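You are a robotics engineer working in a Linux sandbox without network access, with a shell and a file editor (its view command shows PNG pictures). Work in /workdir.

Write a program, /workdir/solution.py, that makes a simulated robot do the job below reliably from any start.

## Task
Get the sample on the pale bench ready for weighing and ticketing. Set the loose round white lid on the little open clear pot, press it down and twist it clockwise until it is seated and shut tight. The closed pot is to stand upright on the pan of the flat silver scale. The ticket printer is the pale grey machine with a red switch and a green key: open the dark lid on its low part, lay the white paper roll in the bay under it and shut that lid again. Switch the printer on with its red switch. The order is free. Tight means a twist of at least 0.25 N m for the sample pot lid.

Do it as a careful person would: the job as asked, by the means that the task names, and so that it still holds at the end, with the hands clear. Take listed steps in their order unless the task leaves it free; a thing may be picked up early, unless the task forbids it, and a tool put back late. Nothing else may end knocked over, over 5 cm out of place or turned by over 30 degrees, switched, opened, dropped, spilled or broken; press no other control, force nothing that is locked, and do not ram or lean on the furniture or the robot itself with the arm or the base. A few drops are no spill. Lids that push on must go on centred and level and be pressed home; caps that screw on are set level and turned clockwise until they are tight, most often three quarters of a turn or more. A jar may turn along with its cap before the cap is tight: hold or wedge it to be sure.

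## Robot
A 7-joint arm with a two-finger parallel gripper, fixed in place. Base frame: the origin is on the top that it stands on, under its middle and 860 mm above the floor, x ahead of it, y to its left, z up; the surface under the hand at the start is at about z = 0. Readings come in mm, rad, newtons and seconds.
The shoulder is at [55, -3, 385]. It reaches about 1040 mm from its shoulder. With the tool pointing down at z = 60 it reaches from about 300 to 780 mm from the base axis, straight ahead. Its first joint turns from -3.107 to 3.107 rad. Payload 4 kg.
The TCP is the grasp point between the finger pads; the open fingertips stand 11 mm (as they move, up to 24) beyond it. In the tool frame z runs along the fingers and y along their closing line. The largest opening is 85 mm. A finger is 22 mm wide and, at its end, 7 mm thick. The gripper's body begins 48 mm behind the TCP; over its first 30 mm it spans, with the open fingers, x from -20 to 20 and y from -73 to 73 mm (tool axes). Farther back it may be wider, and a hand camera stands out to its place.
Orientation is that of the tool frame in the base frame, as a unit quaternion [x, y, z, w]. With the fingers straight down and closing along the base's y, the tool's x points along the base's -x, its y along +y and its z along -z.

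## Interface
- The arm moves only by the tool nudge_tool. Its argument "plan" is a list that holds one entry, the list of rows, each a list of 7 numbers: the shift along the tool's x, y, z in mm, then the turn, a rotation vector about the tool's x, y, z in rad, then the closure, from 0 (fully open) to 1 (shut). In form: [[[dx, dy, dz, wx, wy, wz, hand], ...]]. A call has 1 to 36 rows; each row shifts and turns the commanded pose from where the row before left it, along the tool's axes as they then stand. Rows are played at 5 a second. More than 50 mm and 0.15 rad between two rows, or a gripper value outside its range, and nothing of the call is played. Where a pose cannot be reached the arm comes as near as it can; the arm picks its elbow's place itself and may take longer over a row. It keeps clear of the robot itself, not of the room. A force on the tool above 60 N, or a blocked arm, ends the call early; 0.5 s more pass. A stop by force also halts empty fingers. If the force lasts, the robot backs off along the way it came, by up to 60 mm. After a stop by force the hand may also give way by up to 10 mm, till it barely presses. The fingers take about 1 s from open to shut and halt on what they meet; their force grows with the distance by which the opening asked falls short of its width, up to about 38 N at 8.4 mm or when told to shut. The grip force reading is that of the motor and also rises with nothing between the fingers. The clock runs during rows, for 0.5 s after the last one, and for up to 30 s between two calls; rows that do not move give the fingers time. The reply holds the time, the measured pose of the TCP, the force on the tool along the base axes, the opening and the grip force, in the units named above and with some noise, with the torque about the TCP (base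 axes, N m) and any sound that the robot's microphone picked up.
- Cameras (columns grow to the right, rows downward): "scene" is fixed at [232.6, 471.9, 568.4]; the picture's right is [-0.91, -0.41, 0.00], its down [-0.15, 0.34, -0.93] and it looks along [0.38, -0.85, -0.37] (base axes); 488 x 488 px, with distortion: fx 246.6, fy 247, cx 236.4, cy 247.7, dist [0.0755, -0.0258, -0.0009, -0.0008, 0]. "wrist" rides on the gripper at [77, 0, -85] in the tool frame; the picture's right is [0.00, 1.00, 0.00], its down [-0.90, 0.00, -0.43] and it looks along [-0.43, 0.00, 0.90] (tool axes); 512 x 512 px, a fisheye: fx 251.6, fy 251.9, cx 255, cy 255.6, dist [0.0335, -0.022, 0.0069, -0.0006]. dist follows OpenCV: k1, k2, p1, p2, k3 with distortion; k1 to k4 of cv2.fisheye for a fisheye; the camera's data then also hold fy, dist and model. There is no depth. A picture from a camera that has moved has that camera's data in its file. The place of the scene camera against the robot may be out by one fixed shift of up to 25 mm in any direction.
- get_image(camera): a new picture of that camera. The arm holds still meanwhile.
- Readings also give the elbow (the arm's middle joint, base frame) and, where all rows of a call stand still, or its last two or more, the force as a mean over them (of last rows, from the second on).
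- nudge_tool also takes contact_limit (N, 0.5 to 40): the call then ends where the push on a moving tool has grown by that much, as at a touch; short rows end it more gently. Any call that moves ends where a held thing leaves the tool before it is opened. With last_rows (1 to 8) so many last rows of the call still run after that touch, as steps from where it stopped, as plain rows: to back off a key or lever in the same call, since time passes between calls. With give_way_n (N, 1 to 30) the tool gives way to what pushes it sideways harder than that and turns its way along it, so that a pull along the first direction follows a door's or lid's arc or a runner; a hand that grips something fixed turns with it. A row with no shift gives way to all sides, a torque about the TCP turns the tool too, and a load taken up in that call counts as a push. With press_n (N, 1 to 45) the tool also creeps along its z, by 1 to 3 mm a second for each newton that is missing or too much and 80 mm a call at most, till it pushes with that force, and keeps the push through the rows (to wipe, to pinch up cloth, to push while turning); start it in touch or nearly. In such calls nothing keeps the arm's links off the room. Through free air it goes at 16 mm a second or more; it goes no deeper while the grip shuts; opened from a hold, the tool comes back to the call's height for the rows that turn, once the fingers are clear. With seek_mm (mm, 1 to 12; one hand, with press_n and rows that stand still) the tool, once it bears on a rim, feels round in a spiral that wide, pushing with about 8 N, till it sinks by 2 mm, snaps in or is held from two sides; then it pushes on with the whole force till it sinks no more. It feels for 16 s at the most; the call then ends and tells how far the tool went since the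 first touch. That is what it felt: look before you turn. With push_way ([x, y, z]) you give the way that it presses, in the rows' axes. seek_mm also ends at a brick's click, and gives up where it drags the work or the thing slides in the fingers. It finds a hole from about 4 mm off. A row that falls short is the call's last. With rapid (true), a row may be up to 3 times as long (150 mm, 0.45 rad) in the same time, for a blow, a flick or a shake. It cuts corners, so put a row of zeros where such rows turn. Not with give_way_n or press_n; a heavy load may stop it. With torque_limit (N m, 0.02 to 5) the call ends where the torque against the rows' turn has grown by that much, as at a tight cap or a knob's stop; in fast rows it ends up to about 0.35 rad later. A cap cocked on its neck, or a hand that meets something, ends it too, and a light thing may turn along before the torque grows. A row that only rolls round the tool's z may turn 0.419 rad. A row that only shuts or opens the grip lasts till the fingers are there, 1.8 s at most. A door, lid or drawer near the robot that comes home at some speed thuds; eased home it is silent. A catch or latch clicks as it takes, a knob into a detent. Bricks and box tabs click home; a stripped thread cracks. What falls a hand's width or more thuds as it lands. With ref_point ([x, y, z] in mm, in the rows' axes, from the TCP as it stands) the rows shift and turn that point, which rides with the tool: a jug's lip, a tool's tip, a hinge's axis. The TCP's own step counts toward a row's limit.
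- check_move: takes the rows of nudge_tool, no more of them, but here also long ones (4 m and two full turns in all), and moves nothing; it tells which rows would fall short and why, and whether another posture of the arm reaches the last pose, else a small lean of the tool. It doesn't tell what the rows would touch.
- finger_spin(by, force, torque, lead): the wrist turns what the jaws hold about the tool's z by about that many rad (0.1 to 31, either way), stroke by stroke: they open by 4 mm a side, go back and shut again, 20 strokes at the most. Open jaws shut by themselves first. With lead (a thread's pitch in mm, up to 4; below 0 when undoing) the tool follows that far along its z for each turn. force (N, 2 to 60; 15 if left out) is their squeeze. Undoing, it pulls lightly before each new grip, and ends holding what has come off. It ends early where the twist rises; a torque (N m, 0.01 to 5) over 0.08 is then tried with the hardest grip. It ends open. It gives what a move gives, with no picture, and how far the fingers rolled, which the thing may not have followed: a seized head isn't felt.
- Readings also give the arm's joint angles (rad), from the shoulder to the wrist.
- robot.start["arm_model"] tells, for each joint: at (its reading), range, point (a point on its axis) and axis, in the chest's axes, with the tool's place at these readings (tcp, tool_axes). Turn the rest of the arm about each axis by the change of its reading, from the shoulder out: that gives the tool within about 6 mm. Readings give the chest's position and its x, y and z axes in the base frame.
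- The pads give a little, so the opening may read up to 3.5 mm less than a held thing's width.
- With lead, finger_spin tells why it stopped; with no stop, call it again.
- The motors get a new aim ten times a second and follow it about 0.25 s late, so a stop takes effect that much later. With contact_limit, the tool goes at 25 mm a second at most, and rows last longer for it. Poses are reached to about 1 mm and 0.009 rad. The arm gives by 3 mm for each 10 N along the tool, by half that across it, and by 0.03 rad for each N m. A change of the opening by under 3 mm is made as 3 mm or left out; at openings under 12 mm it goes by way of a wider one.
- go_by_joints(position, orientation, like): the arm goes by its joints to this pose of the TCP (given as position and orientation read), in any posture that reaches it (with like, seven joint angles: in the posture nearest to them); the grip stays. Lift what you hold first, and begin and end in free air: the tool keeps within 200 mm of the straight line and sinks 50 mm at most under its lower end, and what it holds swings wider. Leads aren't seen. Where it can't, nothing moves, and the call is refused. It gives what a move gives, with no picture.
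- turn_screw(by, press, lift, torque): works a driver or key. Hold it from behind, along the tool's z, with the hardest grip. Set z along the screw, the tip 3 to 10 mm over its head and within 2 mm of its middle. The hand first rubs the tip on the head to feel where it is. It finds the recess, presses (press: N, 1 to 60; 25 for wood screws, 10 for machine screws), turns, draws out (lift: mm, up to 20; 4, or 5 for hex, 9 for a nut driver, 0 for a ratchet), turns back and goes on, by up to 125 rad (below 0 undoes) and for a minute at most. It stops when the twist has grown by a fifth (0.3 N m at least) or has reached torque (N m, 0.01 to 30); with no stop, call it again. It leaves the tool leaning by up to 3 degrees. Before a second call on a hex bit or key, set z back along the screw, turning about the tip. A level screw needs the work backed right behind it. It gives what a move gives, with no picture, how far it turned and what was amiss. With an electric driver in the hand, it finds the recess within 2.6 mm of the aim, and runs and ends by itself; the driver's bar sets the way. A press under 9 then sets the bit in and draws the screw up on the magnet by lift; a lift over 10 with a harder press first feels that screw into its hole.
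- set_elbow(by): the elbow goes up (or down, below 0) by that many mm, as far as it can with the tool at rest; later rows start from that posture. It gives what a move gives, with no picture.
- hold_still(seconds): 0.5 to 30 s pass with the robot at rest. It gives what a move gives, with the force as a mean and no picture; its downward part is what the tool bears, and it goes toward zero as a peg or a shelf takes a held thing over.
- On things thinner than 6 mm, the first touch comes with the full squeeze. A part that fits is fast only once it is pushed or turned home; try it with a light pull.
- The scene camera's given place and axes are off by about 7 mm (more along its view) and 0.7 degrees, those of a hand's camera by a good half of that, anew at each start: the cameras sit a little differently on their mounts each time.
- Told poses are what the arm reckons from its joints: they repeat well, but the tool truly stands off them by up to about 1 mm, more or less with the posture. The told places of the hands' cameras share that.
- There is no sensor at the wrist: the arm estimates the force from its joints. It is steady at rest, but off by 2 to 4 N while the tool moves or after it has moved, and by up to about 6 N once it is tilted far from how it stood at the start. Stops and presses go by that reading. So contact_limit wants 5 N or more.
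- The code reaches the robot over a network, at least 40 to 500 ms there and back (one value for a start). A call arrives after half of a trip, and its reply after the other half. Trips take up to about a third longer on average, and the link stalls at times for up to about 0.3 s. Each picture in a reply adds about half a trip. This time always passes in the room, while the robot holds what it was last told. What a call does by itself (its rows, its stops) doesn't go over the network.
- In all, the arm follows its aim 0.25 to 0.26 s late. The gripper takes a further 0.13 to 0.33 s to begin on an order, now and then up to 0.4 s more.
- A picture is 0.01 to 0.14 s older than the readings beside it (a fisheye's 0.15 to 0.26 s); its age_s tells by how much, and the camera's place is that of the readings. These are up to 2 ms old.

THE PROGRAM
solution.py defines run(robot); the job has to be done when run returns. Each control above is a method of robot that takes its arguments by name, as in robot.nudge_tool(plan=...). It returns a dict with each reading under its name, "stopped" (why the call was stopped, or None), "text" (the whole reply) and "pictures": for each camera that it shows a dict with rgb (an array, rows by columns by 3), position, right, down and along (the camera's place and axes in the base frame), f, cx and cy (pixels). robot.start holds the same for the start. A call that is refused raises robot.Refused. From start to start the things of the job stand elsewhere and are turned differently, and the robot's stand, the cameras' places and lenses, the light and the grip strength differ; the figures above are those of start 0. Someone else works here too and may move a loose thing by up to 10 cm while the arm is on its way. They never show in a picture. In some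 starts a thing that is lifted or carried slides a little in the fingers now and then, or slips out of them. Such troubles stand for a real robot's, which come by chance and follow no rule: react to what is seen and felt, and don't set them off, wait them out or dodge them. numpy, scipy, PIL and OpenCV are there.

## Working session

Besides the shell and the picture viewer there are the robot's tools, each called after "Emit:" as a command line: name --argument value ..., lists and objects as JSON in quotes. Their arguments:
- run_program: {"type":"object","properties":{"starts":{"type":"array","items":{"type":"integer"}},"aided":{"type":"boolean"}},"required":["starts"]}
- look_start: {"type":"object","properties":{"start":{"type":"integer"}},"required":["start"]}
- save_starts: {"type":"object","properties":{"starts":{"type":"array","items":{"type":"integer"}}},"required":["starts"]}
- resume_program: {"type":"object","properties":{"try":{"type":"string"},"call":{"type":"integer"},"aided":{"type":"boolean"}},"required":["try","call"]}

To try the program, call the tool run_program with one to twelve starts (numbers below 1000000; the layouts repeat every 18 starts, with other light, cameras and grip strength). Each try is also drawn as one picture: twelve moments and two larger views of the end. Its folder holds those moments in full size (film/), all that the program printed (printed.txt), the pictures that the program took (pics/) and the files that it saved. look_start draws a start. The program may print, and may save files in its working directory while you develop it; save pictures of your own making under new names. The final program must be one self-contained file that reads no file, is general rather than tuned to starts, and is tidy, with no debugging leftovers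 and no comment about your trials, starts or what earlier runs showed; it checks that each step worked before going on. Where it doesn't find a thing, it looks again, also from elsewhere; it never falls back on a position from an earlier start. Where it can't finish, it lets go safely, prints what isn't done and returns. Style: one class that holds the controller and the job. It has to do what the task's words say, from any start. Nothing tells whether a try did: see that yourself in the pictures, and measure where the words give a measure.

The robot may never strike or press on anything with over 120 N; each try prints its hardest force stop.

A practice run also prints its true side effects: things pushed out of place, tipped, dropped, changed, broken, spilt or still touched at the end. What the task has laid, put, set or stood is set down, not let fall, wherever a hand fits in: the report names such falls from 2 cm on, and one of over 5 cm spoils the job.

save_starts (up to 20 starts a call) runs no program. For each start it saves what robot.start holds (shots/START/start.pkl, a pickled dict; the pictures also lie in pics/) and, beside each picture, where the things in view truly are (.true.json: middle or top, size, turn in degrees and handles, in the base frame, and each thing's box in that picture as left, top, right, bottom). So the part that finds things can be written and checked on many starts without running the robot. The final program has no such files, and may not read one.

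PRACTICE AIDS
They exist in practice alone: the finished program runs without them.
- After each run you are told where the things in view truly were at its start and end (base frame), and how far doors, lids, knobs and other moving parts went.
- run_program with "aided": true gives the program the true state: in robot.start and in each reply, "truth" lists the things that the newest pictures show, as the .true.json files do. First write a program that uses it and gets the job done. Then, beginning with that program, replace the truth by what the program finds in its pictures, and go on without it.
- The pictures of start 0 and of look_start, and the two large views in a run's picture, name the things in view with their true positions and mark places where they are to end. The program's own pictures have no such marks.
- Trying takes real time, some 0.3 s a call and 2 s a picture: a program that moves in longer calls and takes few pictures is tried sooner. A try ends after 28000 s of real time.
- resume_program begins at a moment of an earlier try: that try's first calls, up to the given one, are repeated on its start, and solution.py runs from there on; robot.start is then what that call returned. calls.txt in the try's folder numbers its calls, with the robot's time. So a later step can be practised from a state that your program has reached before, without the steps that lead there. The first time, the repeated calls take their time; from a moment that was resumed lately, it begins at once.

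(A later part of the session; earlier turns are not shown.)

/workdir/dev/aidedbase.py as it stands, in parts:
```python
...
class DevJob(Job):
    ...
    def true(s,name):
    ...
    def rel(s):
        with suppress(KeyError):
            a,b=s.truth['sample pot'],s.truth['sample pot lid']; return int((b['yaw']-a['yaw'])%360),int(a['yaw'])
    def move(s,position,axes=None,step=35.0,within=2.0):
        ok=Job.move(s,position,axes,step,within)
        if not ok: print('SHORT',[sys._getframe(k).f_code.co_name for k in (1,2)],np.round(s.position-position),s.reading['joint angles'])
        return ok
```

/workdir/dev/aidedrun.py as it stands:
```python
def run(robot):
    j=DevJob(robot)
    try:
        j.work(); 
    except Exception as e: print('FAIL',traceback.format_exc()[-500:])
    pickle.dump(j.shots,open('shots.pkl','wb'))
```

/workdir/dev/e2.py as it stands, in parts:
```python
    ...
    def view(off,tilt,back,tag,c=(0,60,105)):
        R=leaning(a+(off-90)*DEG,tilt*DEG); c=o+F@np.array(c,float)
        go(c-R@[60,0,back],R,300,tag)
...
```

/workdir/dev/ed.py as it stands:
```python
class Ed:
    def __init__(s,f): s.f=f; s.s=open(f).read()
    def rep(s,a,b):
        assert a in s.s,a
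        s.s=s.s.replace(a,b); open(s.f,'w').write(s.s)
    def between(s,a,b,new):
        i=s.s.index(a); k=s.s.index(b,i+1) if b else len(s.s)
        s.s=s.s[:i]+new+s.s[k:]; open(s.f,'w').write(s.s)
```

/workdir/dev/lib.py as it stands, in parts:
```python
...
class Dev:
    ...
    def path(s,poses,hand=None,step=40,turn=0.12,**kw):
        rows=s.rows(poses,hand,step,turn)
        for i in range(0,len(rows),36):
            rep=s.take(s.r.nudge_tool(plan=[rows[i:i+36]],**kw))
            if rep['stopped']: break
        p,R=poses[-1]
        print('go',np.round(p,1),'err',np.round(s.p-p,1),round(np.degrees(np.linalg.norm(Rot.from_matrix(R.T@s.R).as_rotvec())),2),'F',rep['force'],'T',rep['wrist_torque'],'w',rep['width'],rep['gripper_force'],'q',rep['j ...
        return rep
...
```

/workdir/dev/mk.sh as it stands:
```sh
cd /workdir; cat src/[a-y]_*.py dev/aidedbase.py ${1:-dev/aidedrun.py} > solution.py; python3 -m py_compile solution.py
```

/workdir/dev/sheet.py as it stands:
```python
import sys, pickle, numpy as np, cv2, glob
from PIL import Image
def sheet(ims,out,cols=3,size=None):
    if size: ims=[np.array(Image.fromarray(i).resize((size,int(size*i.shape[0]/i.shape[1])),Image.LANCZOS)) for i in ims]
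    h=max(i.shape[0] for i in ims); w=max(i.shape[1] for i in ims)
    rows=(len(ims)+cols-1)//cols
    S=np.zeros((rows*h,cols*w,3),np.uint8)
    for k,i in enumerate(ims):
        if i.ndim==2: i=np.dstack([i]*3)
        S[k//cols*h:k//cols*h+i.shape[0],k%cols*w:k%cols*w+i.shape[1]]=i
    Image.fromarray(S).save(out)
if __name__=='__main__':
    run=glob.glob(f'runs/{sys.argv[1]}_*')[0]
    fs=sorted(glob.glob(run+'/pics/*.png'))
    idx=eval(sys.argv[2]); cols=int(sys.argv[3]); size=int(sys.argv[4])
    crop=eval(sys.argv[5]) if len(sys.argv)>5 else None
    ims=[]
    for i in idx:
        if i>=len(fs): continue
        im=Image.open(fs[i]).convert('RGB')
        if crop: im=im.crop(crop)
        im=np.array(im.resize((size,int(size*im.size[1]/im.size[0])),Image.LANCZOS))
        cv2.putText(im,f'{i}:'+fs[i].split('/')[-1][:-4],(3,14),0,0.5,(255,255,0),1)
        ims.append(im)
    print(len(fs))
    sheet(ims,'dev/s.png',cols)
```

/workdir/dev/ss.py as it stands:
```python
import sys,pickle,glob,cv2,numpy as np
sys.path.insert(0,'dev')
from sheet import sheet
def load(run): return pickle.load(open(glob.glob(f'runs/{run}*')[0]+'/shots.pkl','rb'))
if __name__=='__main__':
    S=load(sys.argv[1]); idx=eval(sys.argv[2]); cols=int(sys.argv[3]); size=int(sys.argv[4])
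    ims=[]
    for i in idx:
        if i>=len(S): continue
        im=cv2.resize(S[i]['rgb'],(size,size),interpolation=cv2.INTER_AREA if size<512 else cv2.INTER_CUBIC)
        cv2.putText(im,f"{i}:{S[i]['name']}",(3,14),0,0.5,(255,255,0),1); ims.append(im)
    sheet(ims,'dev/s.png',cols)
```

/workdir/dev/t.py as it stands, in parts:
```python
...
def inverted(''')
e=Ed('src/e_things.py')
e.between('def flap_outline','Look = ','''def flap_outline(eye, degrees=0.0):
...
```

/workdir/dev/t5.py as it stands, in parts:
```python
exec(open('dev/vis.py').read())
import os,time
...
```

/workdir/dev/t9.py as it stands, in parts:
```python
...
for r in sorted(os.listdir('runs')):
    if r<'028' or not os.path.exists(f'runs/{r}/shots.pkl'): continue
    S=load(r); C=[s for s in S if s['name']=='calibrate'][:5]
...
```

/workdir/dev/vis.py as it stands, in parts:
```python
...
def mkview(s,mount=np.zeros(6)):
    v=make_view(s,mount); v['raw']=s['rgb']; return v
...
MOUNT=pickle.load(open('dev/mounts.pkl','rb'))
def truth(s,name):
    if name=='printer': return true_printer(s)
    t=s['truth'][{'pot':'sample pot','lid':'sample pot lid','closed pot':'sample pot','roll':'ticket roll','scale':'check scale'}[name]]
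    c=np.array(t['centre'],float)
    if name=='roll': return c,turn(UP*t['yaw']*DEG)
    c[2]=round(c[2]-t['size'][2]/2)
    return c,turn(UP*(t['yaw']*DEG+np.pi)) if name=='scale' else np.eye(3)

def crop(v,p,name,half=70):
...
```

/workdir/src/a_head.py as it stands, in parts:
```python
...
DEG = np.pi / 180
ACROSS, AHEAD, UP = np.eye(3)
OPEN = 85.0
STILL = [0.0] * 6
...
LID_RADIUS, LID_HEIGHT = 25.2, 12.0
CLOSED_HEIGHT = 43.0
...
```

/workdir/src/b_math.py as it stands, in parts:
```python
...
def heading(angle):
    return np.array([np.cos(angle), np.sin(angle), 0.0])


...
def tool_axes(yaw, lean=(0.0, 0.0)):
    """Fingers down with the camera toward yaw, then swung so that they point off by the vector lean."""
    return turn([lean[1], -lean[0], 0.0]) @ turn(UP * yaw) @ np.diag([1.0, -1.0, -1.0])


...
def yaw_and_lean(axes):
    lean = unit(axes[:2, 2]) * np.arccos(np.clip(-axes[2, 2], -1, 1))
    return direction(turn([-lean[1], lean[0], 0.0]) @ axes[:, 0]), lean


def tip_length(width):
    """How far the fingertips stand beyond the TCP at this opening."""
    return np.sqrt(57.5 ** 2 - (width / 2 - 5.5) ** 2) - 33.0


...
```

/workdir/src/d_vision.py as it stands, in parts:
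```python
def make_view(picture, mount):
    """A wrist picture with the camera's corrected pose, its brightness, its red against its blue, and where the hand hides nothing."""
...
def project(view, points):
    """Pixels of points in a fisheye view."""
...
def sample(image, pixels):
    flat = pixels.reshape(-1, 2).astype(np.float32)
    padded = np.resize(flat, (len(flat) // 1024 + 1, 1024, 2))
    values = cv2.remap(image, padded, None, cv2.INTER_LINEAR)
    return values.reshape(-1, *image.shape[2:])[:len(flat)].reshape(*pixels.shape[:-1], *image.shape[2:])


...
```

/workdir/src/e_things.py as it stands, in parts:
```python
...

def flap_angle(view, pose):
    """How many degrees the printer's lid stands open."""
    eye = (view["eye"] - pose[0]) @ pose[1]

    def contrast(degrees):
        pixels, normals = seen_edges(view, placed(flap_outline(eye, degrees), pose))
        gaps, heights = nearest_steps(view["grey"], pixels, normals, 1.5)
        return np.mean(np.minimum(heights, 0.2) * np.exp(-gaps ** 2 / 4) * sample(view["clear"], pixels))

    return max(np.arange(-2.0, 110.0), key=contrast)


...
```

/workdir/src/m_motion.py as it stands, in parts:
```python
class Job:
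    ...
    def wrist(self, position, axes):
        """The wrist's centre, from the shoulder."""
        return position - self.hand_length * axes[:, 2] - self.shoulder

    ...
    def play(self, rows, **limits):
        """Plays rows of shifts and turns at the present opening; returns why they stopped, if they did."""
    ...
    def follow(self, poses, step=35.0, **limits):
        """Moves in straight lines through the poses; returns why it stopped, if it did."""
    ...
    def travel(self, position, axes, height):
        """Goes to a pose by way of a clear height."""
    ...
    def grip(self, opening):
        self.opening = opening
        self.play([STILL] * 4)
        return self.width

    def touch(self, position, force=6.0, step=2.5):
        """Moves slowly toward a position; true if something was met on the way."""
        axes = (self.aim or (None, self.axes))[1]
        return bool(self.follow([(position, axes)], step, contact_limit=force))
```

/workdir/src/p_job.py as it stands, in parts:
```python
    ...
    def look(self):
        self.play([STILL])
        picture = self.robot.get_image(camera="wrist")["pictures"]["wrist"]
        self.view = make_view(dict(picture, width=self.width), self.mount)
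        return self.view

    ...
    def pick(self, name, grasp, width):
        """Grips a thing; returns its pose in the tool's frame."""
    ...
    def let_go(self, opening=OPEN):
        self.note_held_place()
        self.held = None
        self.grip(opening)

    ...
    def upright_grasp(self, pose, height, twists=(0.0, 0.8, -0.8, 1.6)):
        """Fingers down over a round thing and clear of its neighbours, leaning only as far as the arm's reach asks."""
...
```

View /workdir/dev/s.png

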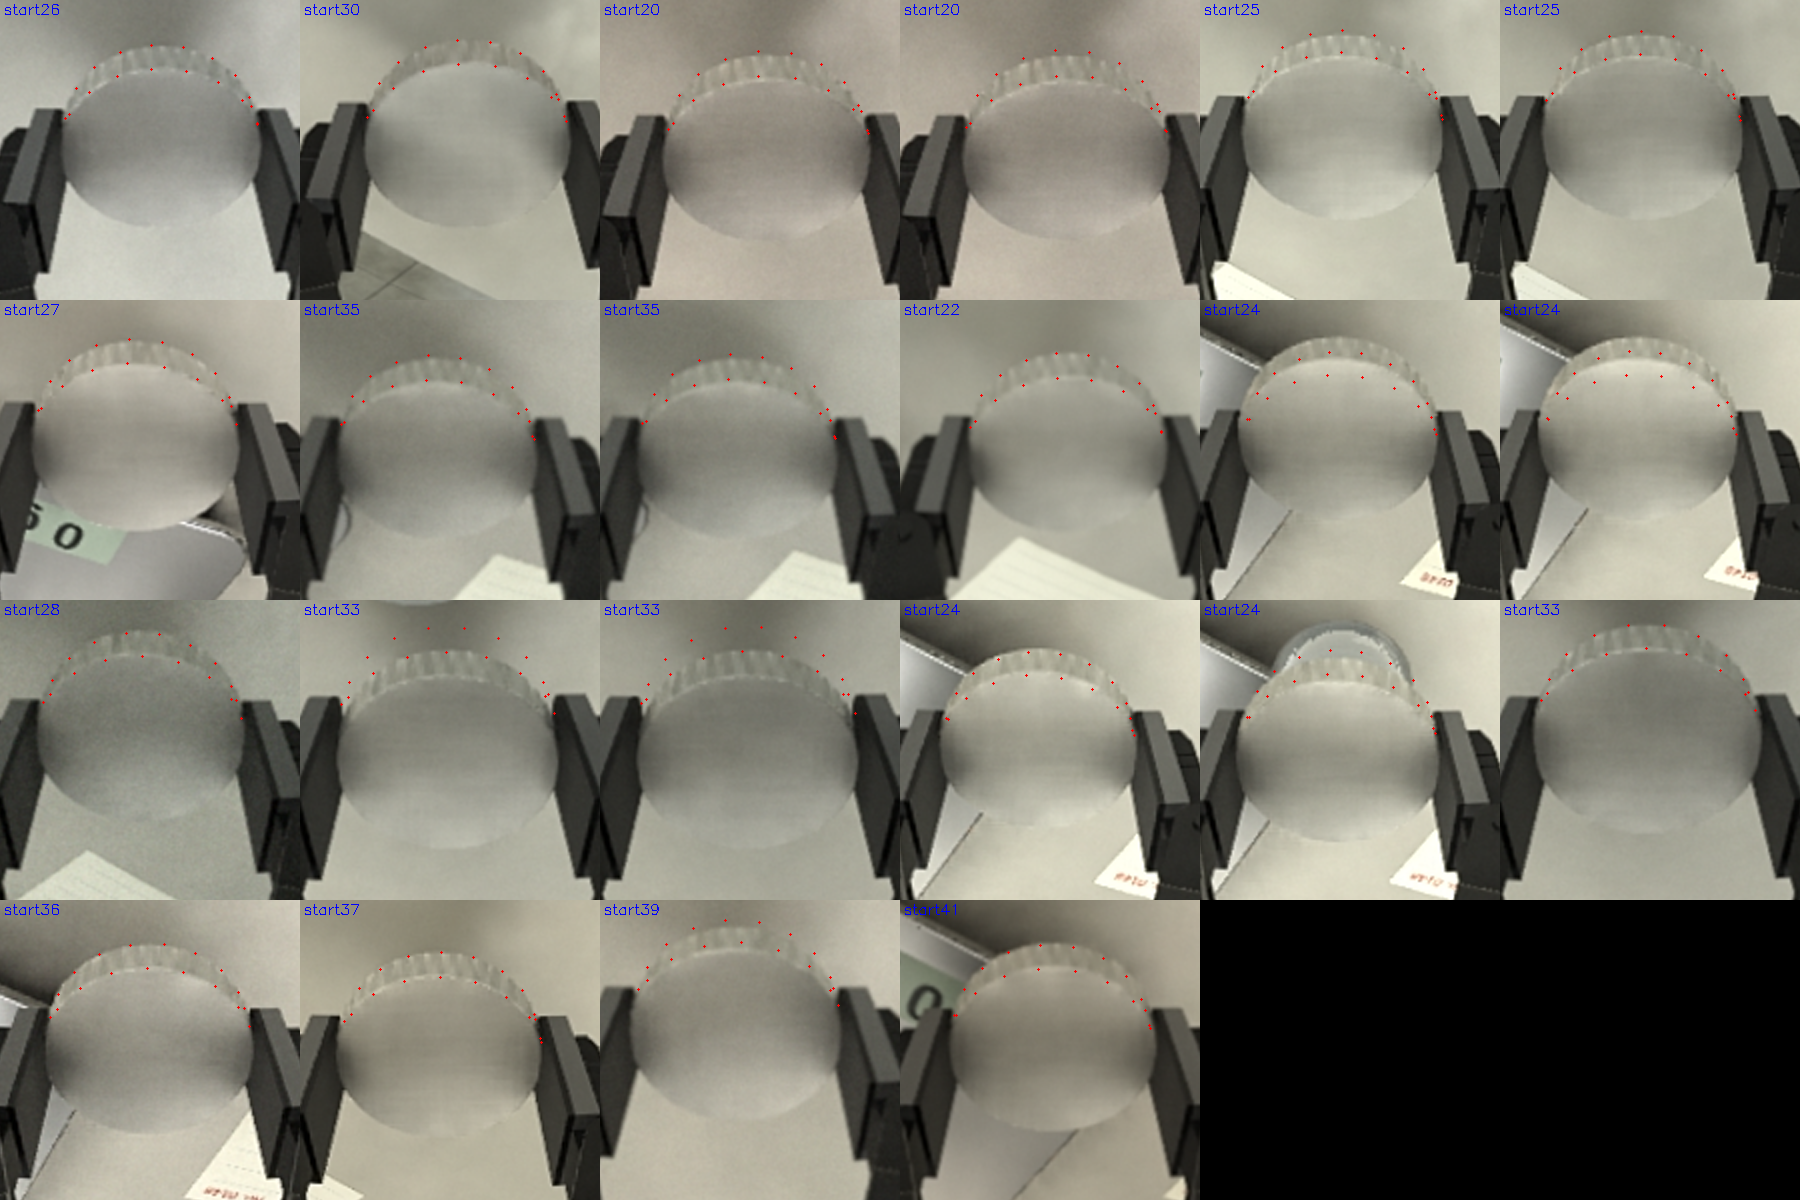

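```bash
cd /workdir; cat > dev/e9.py <<'E'
def run(robot):
    j=DevJob(robot)
    j.travel(np.array([450.,0,300]),tool_axes(0.0),300); j.look()
    if 'sample pot lid' not in j.truth: print('no lid'); return
    t0=0
    for rep in range(3):
        j.look(); c=j.true('lid')[0]; j.places['lid']=(c,np.eye(3))
        g=j.upright_grasp(j.places['lid'],tip_length(2*LID_RADIUS)+2.5)
        j.travel(g[0]+UP*70,g[1],0.0); j.pick('lid',g,2*LID_RADIUS); t0=j.reading['time_s']; last=None
        try:
            for k in range(8):
                j.move(g[0]+UP*48+AHEAD*40*(-1)**k); j.look(); t=j.truth['sample pot lid']
                d=np.round((t['centre']-j.position)@j.axes)
                if last is None or np.abs(d-last).max()>1.5: print(round(j.reading['time_s']-t0),d,t['tilt'],end='; '); last=d
            j.move(g[0]+UP*20); j.touch(g[0]-UP*10); j.let_go()
        except RuntimeError as e:
            j.let_go(); j.look(); print(round(j.reading['time_s']-t0),e,j.truth['sample pot lid']['centre'],j.truth['sample pot lid']['tilt'])
        j.move(g[0]+UP*100); print()
E
sh dev/mk.sh dev/e9.py
```

```text
(no output)
```

Emit:
run_program --starts '[24,27,35]' --aided true

```text
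start 24: the program crashed; ended at 46 s after 41 calls; force stops 0; side effects: pot/cap is still touched; picture: runs/037_start24/film.png
truly, at the start (base frame, mm): sample pot middle [403.0, -67.0, 20.0], turned -116.0 degrees; check scale pan top [360.0, -258.0, 18.0], turned 180.0 degrees; ticket roll lid middle [681.0, -439.0, 110.0], turned to -0.0 degrees (shut 0.0, open 105.0); ticket roll middle [737.0, 87.0, 26.0], turned 117.0 degrees; slate blue tester bottle pump middle [260.0, -487.0, 194.0], slid to -0.0 (shut 0.0, open 8.0); copper brown shampoo bottle pump middle [132.0, -497.0, 206.0], slid to -0.0 (shut 0.0, open 8.0); white price ticket middle [250.0, -700.0, 457.0], turned 180.0 degrees; white scalp cream tube middle [290.0, -740.0, 559.0], turned -179.0 degrees; white scalp cream tube middle [144.0, -740.0, 559.0], turned -179.0 degrees; sage green hair oil box flap middle [20.0, -478.0, 152.0], turned to -0.0 degrees (shut 0.0, open 160.0); slate blue tester bottle middle [260.0, -490.0, 88.0], turned 180.0 degrees; copper brown shampoo bottle middle [130.0, -500.0, 93.0], turned 180.0 degrees; sage green hair oil box flap middle [-70.0, -458.0, 152.0], turned to -0.0 degrees (shut 0.0, open 160.0); sage green hair oil box middle [20.0, -480.0, 76.0], turned 174.0 degrees
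truly, at the end (base frame, mm): sample pot middle [403.0, -67.0, 20.0], turned -116.0 degrees; check scale pan top [360.0, -258.0, 18.0], turned 180.0 degrees; ticket roll lid middle [681.0, -439.0, 110.0], turned to -0.0 degrees (shut 0.0, open 105.0); ticket roll middle [737.0, 87.0, 26.0], turned 117.0 degrees; sample pot lid middle [524.0, -1.0, 25.0], turned 179.0 degrees; return slip card middle [580.0, -175.0, 0.0], turned -176.0 degrees; check scale middle [360.0, -240.0, 9.0], turned 180.0 degrees; rubber stamp middle [550.0, -300.0, 39.0], turned -170.0 degrees; old yellow offer ticket middle [770.0, -180.0, 0.0], turned 168.0 degrees
truly, parts that move: ticket roll lid turns from 0 (shut) to 105 (open) degrees: -0 at the start, -0 to -0 on the way, -0 at the end; slate blue tester bottle pump slides from 0 (shut) to 8 (open) mm: -0 at the start, -0 to -0 on the way, -0 at the end; copper brown shampoo bottle pump slides from 0 (shut) to 8 (open) mm: -0 at the start, -0 to -0 on the way, -0 at the end; sage green hair oil box flap turns from 0 (shut) to 160 (open) degrees: -0 at the start, -0 to -0 on the way, -0 at the end; sage green hair oil box flap turns from 0 (shut) to 160 (open) degrees: -0 at the start, -0 to -0 on the way, -0 at the end; check scale tare button slides from 0 (shut) to 2 (open) mm: -0 at the start, -0 to -0 on the way, -0 at the end; ticket station power switch turns from -8 (shut) to 8 (open) degrees: -8 at the start, -8 to -8 on the way, -8 at the end; green print key slides from 0 (shut) to 4 (open) mm: -0 at the start, -0 to -0 on the way, -0 at the end
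grip lid 50.4 32.6; 2 [ 0.  0. 18.] 0; 6 [  1.  -0. -25.] 22; STOP ['move', 'move'] stopped in row 3: the held thing left the tool; the commanded pose is  [520.  -0.  72.] 33.6
18 the lid slipped out of the fingers [524.0, -1.0, 26.0] 90

Traceback (most recent call last):
  File "solution.py", line 1118, in run
    j.travel(g[0]+UP*70,g[1],0.0); j.pick('lid',g,2*LID_RADIUS); t0=j.reading['time_s']; last=None
                                   ~~~~~~^^^^^^^^^^^^^^^^^^^^^^
  File "solution.py", line 702, in pick
    check(abs(self.grip(0.0) - width + 0.5) < 3.0, f"the fingers missed the {name}")
    ~~~~~^^^^^^^^^^^^^^^^^^^^^^^^^^^^^^^^^^^^^^^^^^^^^^^^^^^^^^^^^^^^^^^^^^^^^^^^^^^
  File "solution.py", line 101, in check
    raise RuntimeError(trouble)
RuntimeError: the fingers missed the lid

start 27: the program ran to its end; ended at 8 s after 4 calls; force stops 0; side effects: none; picture: runs/037_start27/film.png
truly, at the start (base frame, mm): sample pot middle [168.0, -250.0, 20.0], turned 99.0 degrees; check scale pan top [72.0, -508.0, 18.0], turned 135.0 degrees; ticket roll lid middle [172.0, -863.0, 110.0], turned to -0.0 degrees (shut 0.0, open 105.0); ticket roll middle [625.0, -576.0, 26.0], turned 15.0 degrees; ticket station power switch middle [247.0, -832.0, 72.0], turned to -8.0 degrees (shut -8.0, open 8.0); copper brown shampoo bottle pump middle [-258.0, -515.0, 206.0], slid to -0.0 (shut 0.0, open 8.0); slate blue tester bottle pump middle [-160.0, -599.0, 194.0], slid to -0.0 (shut 0.0, open 8.0); hair oil box flap middle [-179.0, -158.0, 152.0], turned to -0.0 degrees (shut 0.0, open 160.0); sage green hair oil box flap middle [-324.0, -423.0, 152.0], turned to -0.0 degrees (shut 0.0, open 160.0); sage green hair oil box flap middle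 [-374.0, -345.0, 152.0], turned to -0.0 degrees (shut 0.0, open 160.0); navy hair mask tube middle [-269.0, -269.0, 104.0], turned 147.0 degrees; copper brown shampoo bottle middle [-262.0, -516.0, 93.0], turned 135.0 degrees
truly, at the end (base frame, mm): sample pot middle [168.0, -250.0, 20.0], turned 99.0 degrees; check scale pan top [72.0, -508.0, 18.0], turned 135.0 degrees; ticket roll lid middle [172.0, -863.0, 110.0], turned to -0.0 degrees (shut 0.0, open 105.0); ticket roll middle [625.0, -576.0, 26.0], turned 15.0 degrees; ticket roll bay top [167.0, -869.0, 35.0], turned 135.0 degrees; ticket station power switch middle [247.0, -832.0, 72.0], turned to -8.0 degrees (shut -8.0, open 8.0)
truly, parts that move: ticket roll lid turns from 0 (shut) to 105 (open) degrees: -0 at the start, -0 to -0 on the way, -0 at the end; ticket station power switch turns from -8 (shut) to 8 (open) degrees: -8 at the start, -8 to -8 on the way, -8 at the end; copper brown shampoo bottle pump slides from 0 (shut) to 8 (open) mm: -0 at the start, -0 to -0 on the way, -0 at the end; slate blue tester bottle pump slides from 0 (shut) to 8 (open) mm: -0 at the start, -0 to -0 on the way, -0 at the end; hair oil box flap turns from 0 (shut) to 160 (open) degrees: -0 at the start, -0 to -0 on the way, -0 at the end; sage green hair oil box flap turns from 0 (shut) to 160 (open) degrees: -0 at the start, -0 to -0 on the way, -0 at the end; sage green hair oil box flap turns from 0 (shut) to 160 (open) degrees: -0 at the start, -0 to -0 on the way, -0 at the end
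no lid

start 35: the program ran to its end; ended at 7 s after 4 calls; force stops 0; side effects: none; picture: runs/037_start35/film.png
truly, at the start (base frame, mm): sample pot middle [207.0, -200.0, 20.0], turned -16.0 degrees; check scale pan top [72.0, -437.0, 18.0], turned 135.0 degrees; ticket roll lid middle [172.0, -792.0, 110.0], turned to -0.0 degrees (shut 0.0, open 105.0); ticket roll middle [571.0, -486.0, 26.0], turned -171.0 degrees; ticket station power switch middle [247.0, -762.0, 72.0], turned to -8.0 degrees (shut -8.0, open 8.0)
truly, at the end (base frame, mm): sample pot middle [207.0, -200.0, 20.0], turned -16.0 degrees; check scale pan top [72.0, -437.0, 18.0], turned 135.0 degrees; ticket roll lid middle [172.0, -792.0, 110.0], turned to -0.0 degrees (shut 0.0, open 105.0); ticket roll middle [571.0, -486.0, 26.0], turned -171.0 degrees; ticket station power switch middle [247.0, -762.0, 72.0], turned to -8.0 degrees (shut -8.0, open 8.0)
truly, parts that move: ticket roll lid turns from 0 (shut) to 105 (open) degrees: -0 at the start, -0 to -0 on the way, -0 at the end; ticket station power switch turns from -8 (shut) to 8 (open) degrees: -8 at the start, -8 to -8 on the way, -8 at the end
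no lid
```

```bash
cd /workdir; ls runs/037_start24/pics; cat runs/037_start24/calls.txt | tr '\n' ';'; python3 dev/sheet.py 037 "range(1,9)" 4 450 "(100,150,412,462)"
```

```text
000_scene.json
000_scene.png
000_wrist.json
000_wrist.png
005_wrist.json
005_wrist.png
007_wrist.json
007_wrist.png
017_wrist.json
017_wrist.png
020_wrist.json
020_wrist.png
024_wrist.json
024_wrist.png
027_wrist.json
027_wrist.png
031_wrist.json
031_wrist.png
034_wrist.json
034_wrist.png
039_wrist.json
039_wrist.png
042_wrist.json
042_wrist.png
1 5.8 s nudge_tool;2 6.6 s nudge_tool;3 7.3 s nudge_tool;4 7.4 s get_image;5 8.3 s nudge_tool;6 8.4 s get_image;7 10.1 s nudge_tool;8 10.9 s nudge_tool;9 12.2 s nudge_tool;10 15.2 s nudge_tool;11 17.2 s nudge_tool;12 18.4 s nudge_tool;13 19.2 s nudge_tool;14 19.3 s get_image;15 20.6 s nudge_tool;16 21.4 s nudge_tool;17 21.4 s get_image;18 22.8 s nudge_tool;19 23.6 s nudge_tool;20 23.6 s get_image;21 24.9 s nudge_tool;22 25.7 s nudge_tool;23 25.8 s get_image;24 27.0 s nudge_tool;25 27.9 s nudge_tool;26 28.0 s get_image;27 29.2 s nudge_tool;28 30.0 s nudge_tool;29 30.4 s get_image;30 31.9 s nudge_tool;31 34.5 s nudge_tool;32 35.3 s nudge_tool;33 35.4 s get_image;34 36.5 s nudge_tool;35 37.3 s nudge_tool;36 37.4 s get_image;37 38.2 s nudge_tool;38 39.0 s nudge_tool;39 40.3 s nudge_tool;40 43.3 s nudge_tool;41 45.9 s nudge_tool;3
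```

View /workdir/dev/s.png

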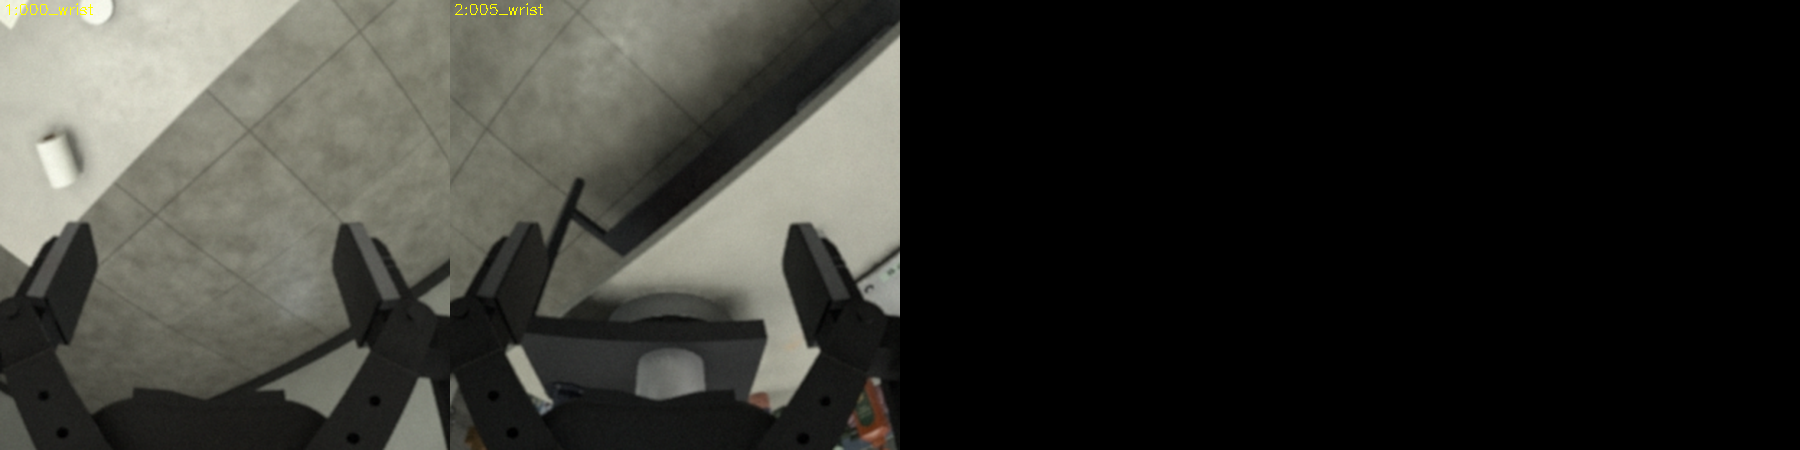

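```bash
cd /workdir; python3 - <<'E'
import sys; sys.path.insert(0,'dev')
from sheet import *
ims=[np.array(Image.open(f'runs/037_start24/pics/{k:03d}_wrist.png').convert('RGB').crop((130,200,382,452)).resize((380,380),Image.LANCZOS)) for k in (17,20,24,34,39)]
sheet(ims,'dev/s.png',5)
E
```

```text
(no output)
```

View /workdir/dev/s.png

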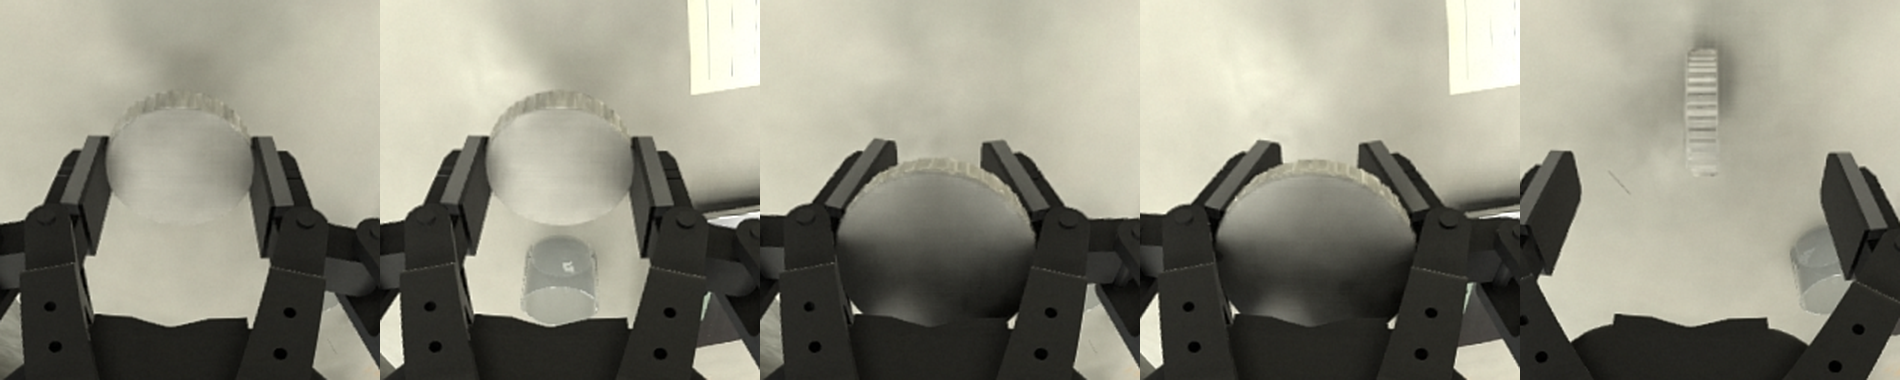

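```bash
cd /workdir; cat > dev/e9.py <<'E'
def run(robot):
    j=DevJob(robot); j.opening=72.0; j.look(); g0=j.position.copy()
    j.grip(ASK); print(j.width,j.reading['gripper_force']); t0=j.reading['time_s']; last=None
    for k in range(12):
        j.follow([(g0+UP*48+AHEAD*40*(-1)**k,j.axes)]); w=j.width; j.look(); t=j.truth['sample pot lid']
        d=np.round((t['centre']-j.position)@j.axes)
        if last is None or np.abs(d-last).max()>1.5: print(round(j.reading['time_s']-t0),d,t['tilt'],w,j.reading['gripper_force'],end='; '); last=d
ASK=48.0
E
sh dev/mk.sh dev/e9.py
```

```text
(no output)
```

Emit:
resume_program --try "037_start24" --call 10 --aided true

```text
start 24: the program ran to its end; ended at 49 s after 39 calls; force stops 0; side effects: pot/cap is still touched; picture: runs/038_start24/film.png
truly, at the start (base frame, mm): sample pot middle [403.0, -67.0, 20.0], turned -116.0 degrees; check scale pan top [360.0, -258.0, 18.0], turned 180.0 degrees; ticket roll lid middle [681.0, -439.0, 110.0], turned to -0.0 degrees (shut 0.0, open 105.0); ticket roll middle [737.0, 87.0, 26.0], turned 117.0 degrees; slate blue tester bottle pump middle [260.0, -487.0, 194.0], slid to -0.0 (shut 0.0, open 8.0); copper brown shampoo bottle pump middle [132.0, -497.0, 206.0], slid to -0.0 (shut 0.0, open 8.0); white price ticket middle [250.0, -700.0, 457.0], turned 180.0 degrees; white scalp cream tube middle [290.0, -740.0, 559.0], turned -179.0 degrees; white scalp cream tube middle [144.0, -740.0, 559.0], turned -179.0 degrees; sage green hair oil box flap middle [20.0, -478.0, 152.0], turned to -0.0 degrees (shut 0.0, open 160.0); slate blue tester bottle middle [260.0, -490.0, 88.0], turned 180.0 degrees; copper brown shampoo bottle middle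 [130.0, -500.0, 93.0], turned 180.0 degrees; sage green hair oil box flap middle [-70.0, -458.0, 152.0], turned to -0.0 degrees (shut 0.0, open 160.0); sage green hair oil box middle [20.0, -480.0, 76.0], turned 174.0 degrees
truly, at the end (base frame, mm): sample pot middle [403.0, -67.0, 20.0], turned -116.0 degrees; check scale pan top [360.0, -258.0, 18.0], turned 180.0 degrees; ticket roll lid middle [681.0, -439.0, 110.0], turned to -0.0 degrees (shut 0.0, open 105.0); ticket roll middle [737.0, 87.0, 26.0], turned 117.0 degrees; sample pot lid middle [520.0, -80.0, 69.0], turned 176.0 degrees; return slip card middle [580.0, -175.0, 0.0], turned -176.0 degrees; rubber stamp middle [550.0, -300.0, 39.0], turned -170.0 degrees; check scale middle [360.0, -240.0, 9.0], turned 180.0 degrees; old yellow offer ticket middle [770.0, -180.0, 0.0], turned 168.0 degrees; ink pad middle [430.0, -470.0, 8.0], turned 180.0 degrees; price ticket station middle [741.0, -422.0, 95.0], turned 180.0 degrees
truly, parts that move: ticket roll lid turns from 0 (shut) to 105 (open) degrees: -0 at the start, -0 to -0 on the way, -0 at the end; slate blue tester bottle pump slides from 0 (shut) to 8 (open) mm: -0 at the start, -0 to -0 on the way, -0 at the end; copper brown shampoo bottle pump slides from 0 (shut) to 8 (open) mm: -0 at the start, -0 to -0 on the way, -0 at the end; sage green hair oil box flap turns from 0 (shut) to 160 (open) degrees: -0 at the start, -0 to -0 on the way, -0 at the end; sage green hair oil box flap turns from 0 (shut) to 160 (open) degrees: -0 at the start, -0 to -0 on the way, -0 at the end; check scale tare button slides from 0 (shut) to 2 (open) mm: -0 at the start, -0 to -0 on the way, -0 at the end; green print key slides from 0 (shut) to 4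 (open) mm: -0 at the start, -0 to -0 on the way, -0 at the end
50.8 19.1
2 [-0. -0. 17.] 0 50.8 18.5; 8 [ 0. -0. 12.] 2 50.8 19.8; 18 [0. 1. 8.] 2 50.4 19.5; 27 [ 0. -0.  2.] 3 50.4 18.8;
```

```bash
cd /workdir; cat > dev/t10.py <<'E'
exec(open('dev/vis.py').read())
import os,json
from PIL import Image
ims=[];spec=[]
A=np.arange(-50,50.1,0.5)*DEG; H=np.arange(36,-10,-0.25)
def unroll(v,P,R):
    pts=np.array([heading(a) for a in A])[None]*LID_RADIUS+H[:,None,None]*UP
    return sample(v['grey'],project(v,P+pts@R.T))
shots=[]
for r in sorted(os.listdir('runs')):
    if r<'028' or not os.path.exists(f'runs/{r}/shots.pkl'): continue
    for s in [s for s in load(r) if s['name']=='pot' and 48<s['width']<53][:2]:
        if r[:3]=='034' and r[-2:] in('24','33'): continue
        shots.append((r,s))
for r,s in shots:
    v=mkview(s,s['mount']); W=unroll(v,*s['tool'])
    hp=W-cv2.GaussianBlur(W,(0,0),8)
    band=W[(H>13)&(H<22)].mean(0); band-=cv2.GaussianBlur(band[None],(0,0),10)[0]
    sp=[abs((band*np.hanning(len(A))*np.exp(1j*n*A)).sum()) for n in range(20,80)]
    print(r[4:],20+int(np.argmax(sp)),round(max(sp)/100,1),end=' | ')
    im=np.clip(128+8*hp,0,255).astype(np.uint8); im=np.dstack([im]*3); cv2.putText(im,r[4:],(3,14),0,0.5,(0,0,255),1); ims.append(im)
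sheet(ims[:24],'dev/s.png',7)
E
python3 dev/t10.py
```

```text
start26 42 1.2 | start30 21 1.1 | start20 42 1.7 | start20 42 2.1 | start25 42 1.7 | start25 42 1.4 | start27 41 1.7 | start35 42 1.2 | start35 42 1.4 | start22 20 0.8 | start28 37 1.4 | start24 36 1.4 | start24 41 1.7 | start33 39 1.7 | start36 37 1.1 | start37 38 1.2 | start39 44 1.1 | start41 37 1.0 | 
```

View /workdir/dev/s.png

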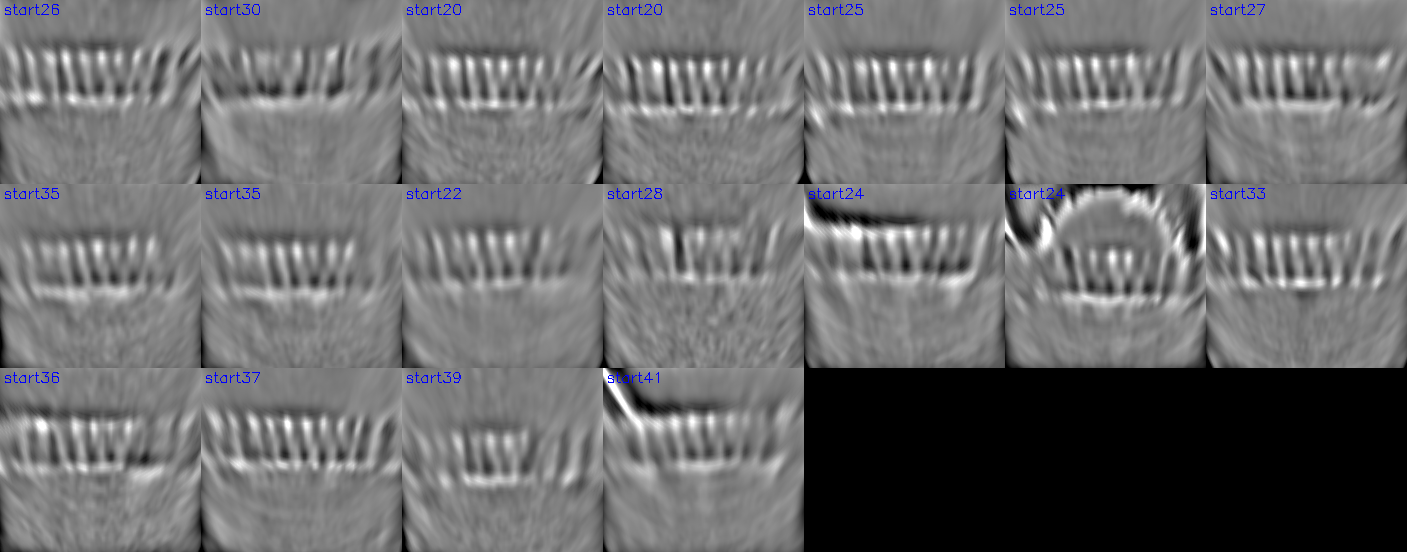

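```bash
cd /workdir; grep -n get_image runs/035_start37/calls.txt | tail -9 | tr '\n' ';'; cat > dev/e10.py <<'E'
def run(robot):
    j=DevJob(robot); j.look(); print(j.rel(),j.position)
    for opening in OPENINGS:
        c=j.true('pot')[0]; position,axes,_=j.upright_grasp((c,np.eye(3)),CLOSED_HEIGHT+tip_length(opening),[1.2])
        j.opening=OPEN; j.travel(position+UP*40,axes,0.0); j.grip(opening); w0=j.width
        j.move(position + UP * 8, within=0.8); j.touch(position - UP * 4, 6.0, 1.5); r0=j.rel()
        j.play([STILL] * 6, press_n=45.0); a=(np.round(j.position-position,1),j.width,j.reading['force'],np.round(np.array(yaw_and_lean(j.axes)[1])/DEG,1))
        j.play([[0, 0, 0, 0, 0, 0.15]] * 8, press_n=45.0); b=(np.round(j.position-position,1),j.width,j.reading['force'],j.reading['wrist_torque'][2])
        j.play([[0, 0, -15, 0, 0, 0]] * 3); j.opening=OPEN; j.move(position+UP*70); j.look()
        print(opening,w0,*a,'|',*b,r0,j.rel(),j.true('pot')[0]-c)
OPENINGS=(6,9,12,16,22,30)
E
sh dev/mk.sh dev/e10.py
```

```text
174:174 317.9 s get_image;181:181 338.4 s get_image;189:189 348.6 s get_image;205:205 381.7 s get_image;226:226 418.0 s get_image;246:246 452.6 s get_image;260:260 472.2 s get_image;264:264 477.0 s get_image;277:277 499.0 s get_image;
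```

Emit:
resume_program --try "035_start37" --call 205 --aided true

```text
start 37: the program ran to its end; ended at 497 s after 76 calls; force stops 0; side effects: none; picture: runs/039_start37/film.png
truly, at the start (base frame, mm): sample pot middle [581.0, 38.0, 20.0], turned -107.0 degrees; check scale pan top [410.0, -258.0, 18.0], turned 180.0 degrees; ticket roll lid middle [731.0, -439.0, 110.0], turned to -0.0 degrees (shut 0.0, open 105.0); ticket roll middle [690.0, -76.0, 26.0], turned 151.0 degrees; copper brown shampoo bottle pump middle [182.0, -497.0, 206.0], slid to -0.0 (shut 0.0, open 8.0); slate blue tester bottle pump middle [310.0, -487.0, 194.0], slid to -0.0 (shut 0.0, open 8.0); sage green hair oil box flap middle [70.0, -478.0, 152.0], turned to -0.0 degrees (shut 0.0, open 160.0); white price ticket middle [300.0, -700.0, 457.0], turned 180.0 degrees; hair oil box flap middle [-15.0, -188.0, 152.0], turned to -0.0 degrees (shut 0.0, open 160.0)
truly, at the end (base frame, mm): sample pot middle [585.0, 48.0, 20.0], turned -79.0 degrees; check scale pan top [410.0, -258.0, 18.0], turned 180.0 degrees; ticket roll lid middle [731.0, -439.0, 110.0], turned to -0.0 degrees (shut 0.0, open 105.0); sample pot lid middle [585.0, 48.0, 37.0], turned -41.0 degrees; return slip card middle [630.0, -175.0, 0.0], turned -176.0 degrees; old yellow offer ticket middle [820.0, -180.0, 0.0], turned 168.0 degrees; check scale middle [410.0, -240.0, 9.0], turned 180.0 degrees; rubber stamp middle [600.0, -300.0, 39.0], turned -170.0 degrees
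truly, parts that move: ticket roll lid turns from 0 (shut) to 105 (open) degrees: -0 at the start, -0 to 104 on the way, -0 at the end; copper brown shampoo bottle pump slides from 0 (shut) to 8 (open) mm: -0 at the start, -0 to -0 on the way, -0 at the end; slate blue tester bottle pump slides from 0 (shut) to 8 (open) mm: -0 at the start, -0 to -0 on the way, -0 at the end; sage green hair oil box flap turns from 0 (shut) to 160 (open) degrees: -0 at the start, -0 to -0 on the way, -0 at the end; hair oil box flap turns from 0 (shut) to 160 (open) degrees: -0 at the start, -0 to -0 on the way, -0 at the end; plum shampoo box flap turns from 0 (shut) to 160 (open) degrees: -0 at the start, -0 to -0 on the way, -0 at the end; sage green hair oil box flap turns from 0 (shut) to 160 (open) degrees: -0 at the start, -0 to -0 on the way, -0 at the end; sage green hair oil box flap turns from 0 (shut) to 160 (open) degrees: -0 at the start, -0 to -0 on the way, -0 at the end
(47, -134) [573.7   0.6 162. ]
STOP ['<module>', '_run_code'] stopped in row 3: the held thing left the tool; the commanded pose is  [586.  38.  84.] 6.1
6 6.1 [ 5.9  0.5 -1.2] 2.2 [-9.2, -0.4, 44.0] [ 0.4 -0.1] | [12.  -2.9 -1.4] 0.0 [-3.1, -2.3, 44.4] 0.08 (47, -134) (43, -144) [-5.  5.  0.]
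STOP ['<module>', '_run_code'] stopped in row 3: the held thing left the tool; the commanded pose is  [580.  43.  83.] 8.6
9 9.4 [ 5.5  0.8 -2.4] 15.1 [-7.1, -0.7, 40.4] [0.8 0. ] | [13.1 -0.9 -1.6] 4.0 [0.2, -2.1, 45.0] -0.03 (43, -144) (38, 175) [-1.  3.  0.]
STOP ['<module>', '_run_code'] stopped in row 3: the held thing left the tool; the commanded pose is  [580.  46.  84.] 12.2
12 11.9 [ 5.5  0.  -1.3] 16.6 [-7.0, 0.1, 38.9] [ 0.5 -0.1] | [12.3 -0.1 -1.3] 7.9 [0.7, -1.1, 45.5] -0.02 (38, 175) (37, 119) [1. 2. 0.]
STOP ['<module>', '_run_code'] stopped in row 3: the held thing left the tool; the commanded pose is  [581.  48.  83.] 15.8
16 15.5 [ 5.   0.2 -1.2] 20.2 [-7.1, -0.3, 41.2] [ 0.4 -0.3] | [12.7 -0.3 -1.1] 14.0 [0.0, -0.9, 45.6] -0.04 (37, 119) (38, 57) [0. 1. 0.]
STOP ['<module>', '_run_code'] stopped in row 3: the held thing left the tool; the commanded pose is  [581.  49.  80.] 21.6
22 21.6 [ 3.3  0.3 -3.1] 33.8 [-12.3, -2.1, 42.5] [ 0.6 -0.1] | [12.6 -0.4 -2. ] 28.1 [-0.5, -1.6, 47.3] 0.1 (38, 57) (38, -11) [ 3. -1.  0.]
STOP ['<module>', '_run_code'] stopped in row 3: the held thing left the tool; the commanded pose is  [583.  48.  78.] 31.3
30 29.9 [ 5.   0.8 -5.5] 47.9 [-6.3, -2.5, 40.4] [0.7 0.2] | [12.4 -0.2 -6. ] 49.0 [-0.3, 0.4, 43.0] -0.02 (38, -11) (38, -79) [1. 0. 0.]
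```

```bash
cd /workdir; cat > dev/_e.py <<'E'
from ed import Ed
e=Ed('src/e_things.py')
e.rep('''def flap_angle(view, pose):''','''def lid_wall(view, position, axes):
    """The ribbed wall of a held lid as it faces the camera, unrolled and without its shading; a row is 0.25 mm of the tool's z."""
    rim = LID_RADIUS * np.array([heading(a) for a in np.arange(-40, 40, 0.5) * DEG])
    wall = sample(view["grey"], project(view, position + (rim + np.arange(-15, 30, 0.25)[:, None, None] * UP) @ axes.T))
    return wall - cv2.GaussianBlur(wall, (0, 0), 8)


def wall_rise(first, now):
    """How far the lid has slid up the fingers between two pictures of its wall, and how alike they are."""
    _, likeness, _, (_, row) = cv2.minMaxLoc(cv2.matchTemplate(now, first[80:140, 20:-20], cv2.TM_CCOEFF_NORMED))
    return 0.25 * (80 - row), likeness


def flap_angle(view, pose):''')
E
PYTHONPATH=dev python3 dev/_e.py; python3 - <<'E'
exec(open('dev/vis.py').read())
import json,os
from PIL import Image
def fromfile(f,m):
    d=json.load(open(f[:-3]+'json')); d['rgb']=np.array(Image.open(f).convert('RGB')); d['width']=50.
    C=np.array([d['right'],d['down'],d['along']]).T; R=C@np.linalg.inv(np.array([[0,1,0],[-0.9,0,-0.43],[-0.43,0,0.9]]).T)
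    return make_view(d,m),np.array(d['position'])-R@(77,0,-85),R
for run,k in (('038_start24',None),('037_start24',None)):
    fs=[f for f in sorted(glob.glob(f'runs/{run}/pics/*wrist.png')) if int(f.split('/')[-1][:3])>=15]
    W=[lid_wall(*fromfile(f,MOUNT['034_start24'])) for f in fs]
    print([(f.split('/')[-1][:3],*np.round(wall_rise(W[1 if run[2]=='8' else 0],w),2)) for f,w in zip(fs,W)].__repr__().replace('np.float64',''))
for r in sorted(os.listdir('runs')):
    if r<'028' or not os.path.exists(f'runs/{r}/shots.pkl'): continue
    S=[s for s in load(r) if s['name']=='pot' and 48<s['width']<53]
    W=[lid_wall(mkview(s,s['mount']),*s['tool']) for s in S]
    if len(W)>1: print(r,[np.round(wall_rise(W[0],w),2).tolist() for w in W[1:]])
E
```

```text
[('016', (0.25), (0.7)), ('020', (0.0), (1.0)), ('024', (0.0), (0.91)), ('027', (6.5), (0.5)), ('031', (6.25), (0.42)), ('034', (6.5), (0.51)), ('038', (4.75), (0.4)), ('041', (12.0), (0.54)), ('045', (11.5), (0.55)), ('048', (12.0), (0.61)), ('052', (11.75), (0.57)), ('055', (15.5), (0.55)), ('059', (15.5), (0.55))]
[('017', (0.0), (1.0)), ('020', (0.0), (0.91)), ('024', (-3.25), (0.25)), ('027', (-10.0), (0.19)), ('031', (-6.75), (0.23)), ('034', (-9.25), (0.2)), ('039', (-5.5), (0.2)), ('042', (6.25), (0.36))]
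032_start20 [[1.25, 0.85]]
032_start25 [[-0.75, 0.95], [-1.25, 0.82], [-0.75, 0.82]]
032_start35 [[0.5, 0.95], [-1.75, 0.82]]
034_start24 [[0.5, 0.97], [0.75, 0.94], [0.5, 0.92]]
034_start33 [[0.0, 0.95], [0.25, 0.6]]
035_start24 [[5.5, 0.7], [5.5, 0.71]]
```

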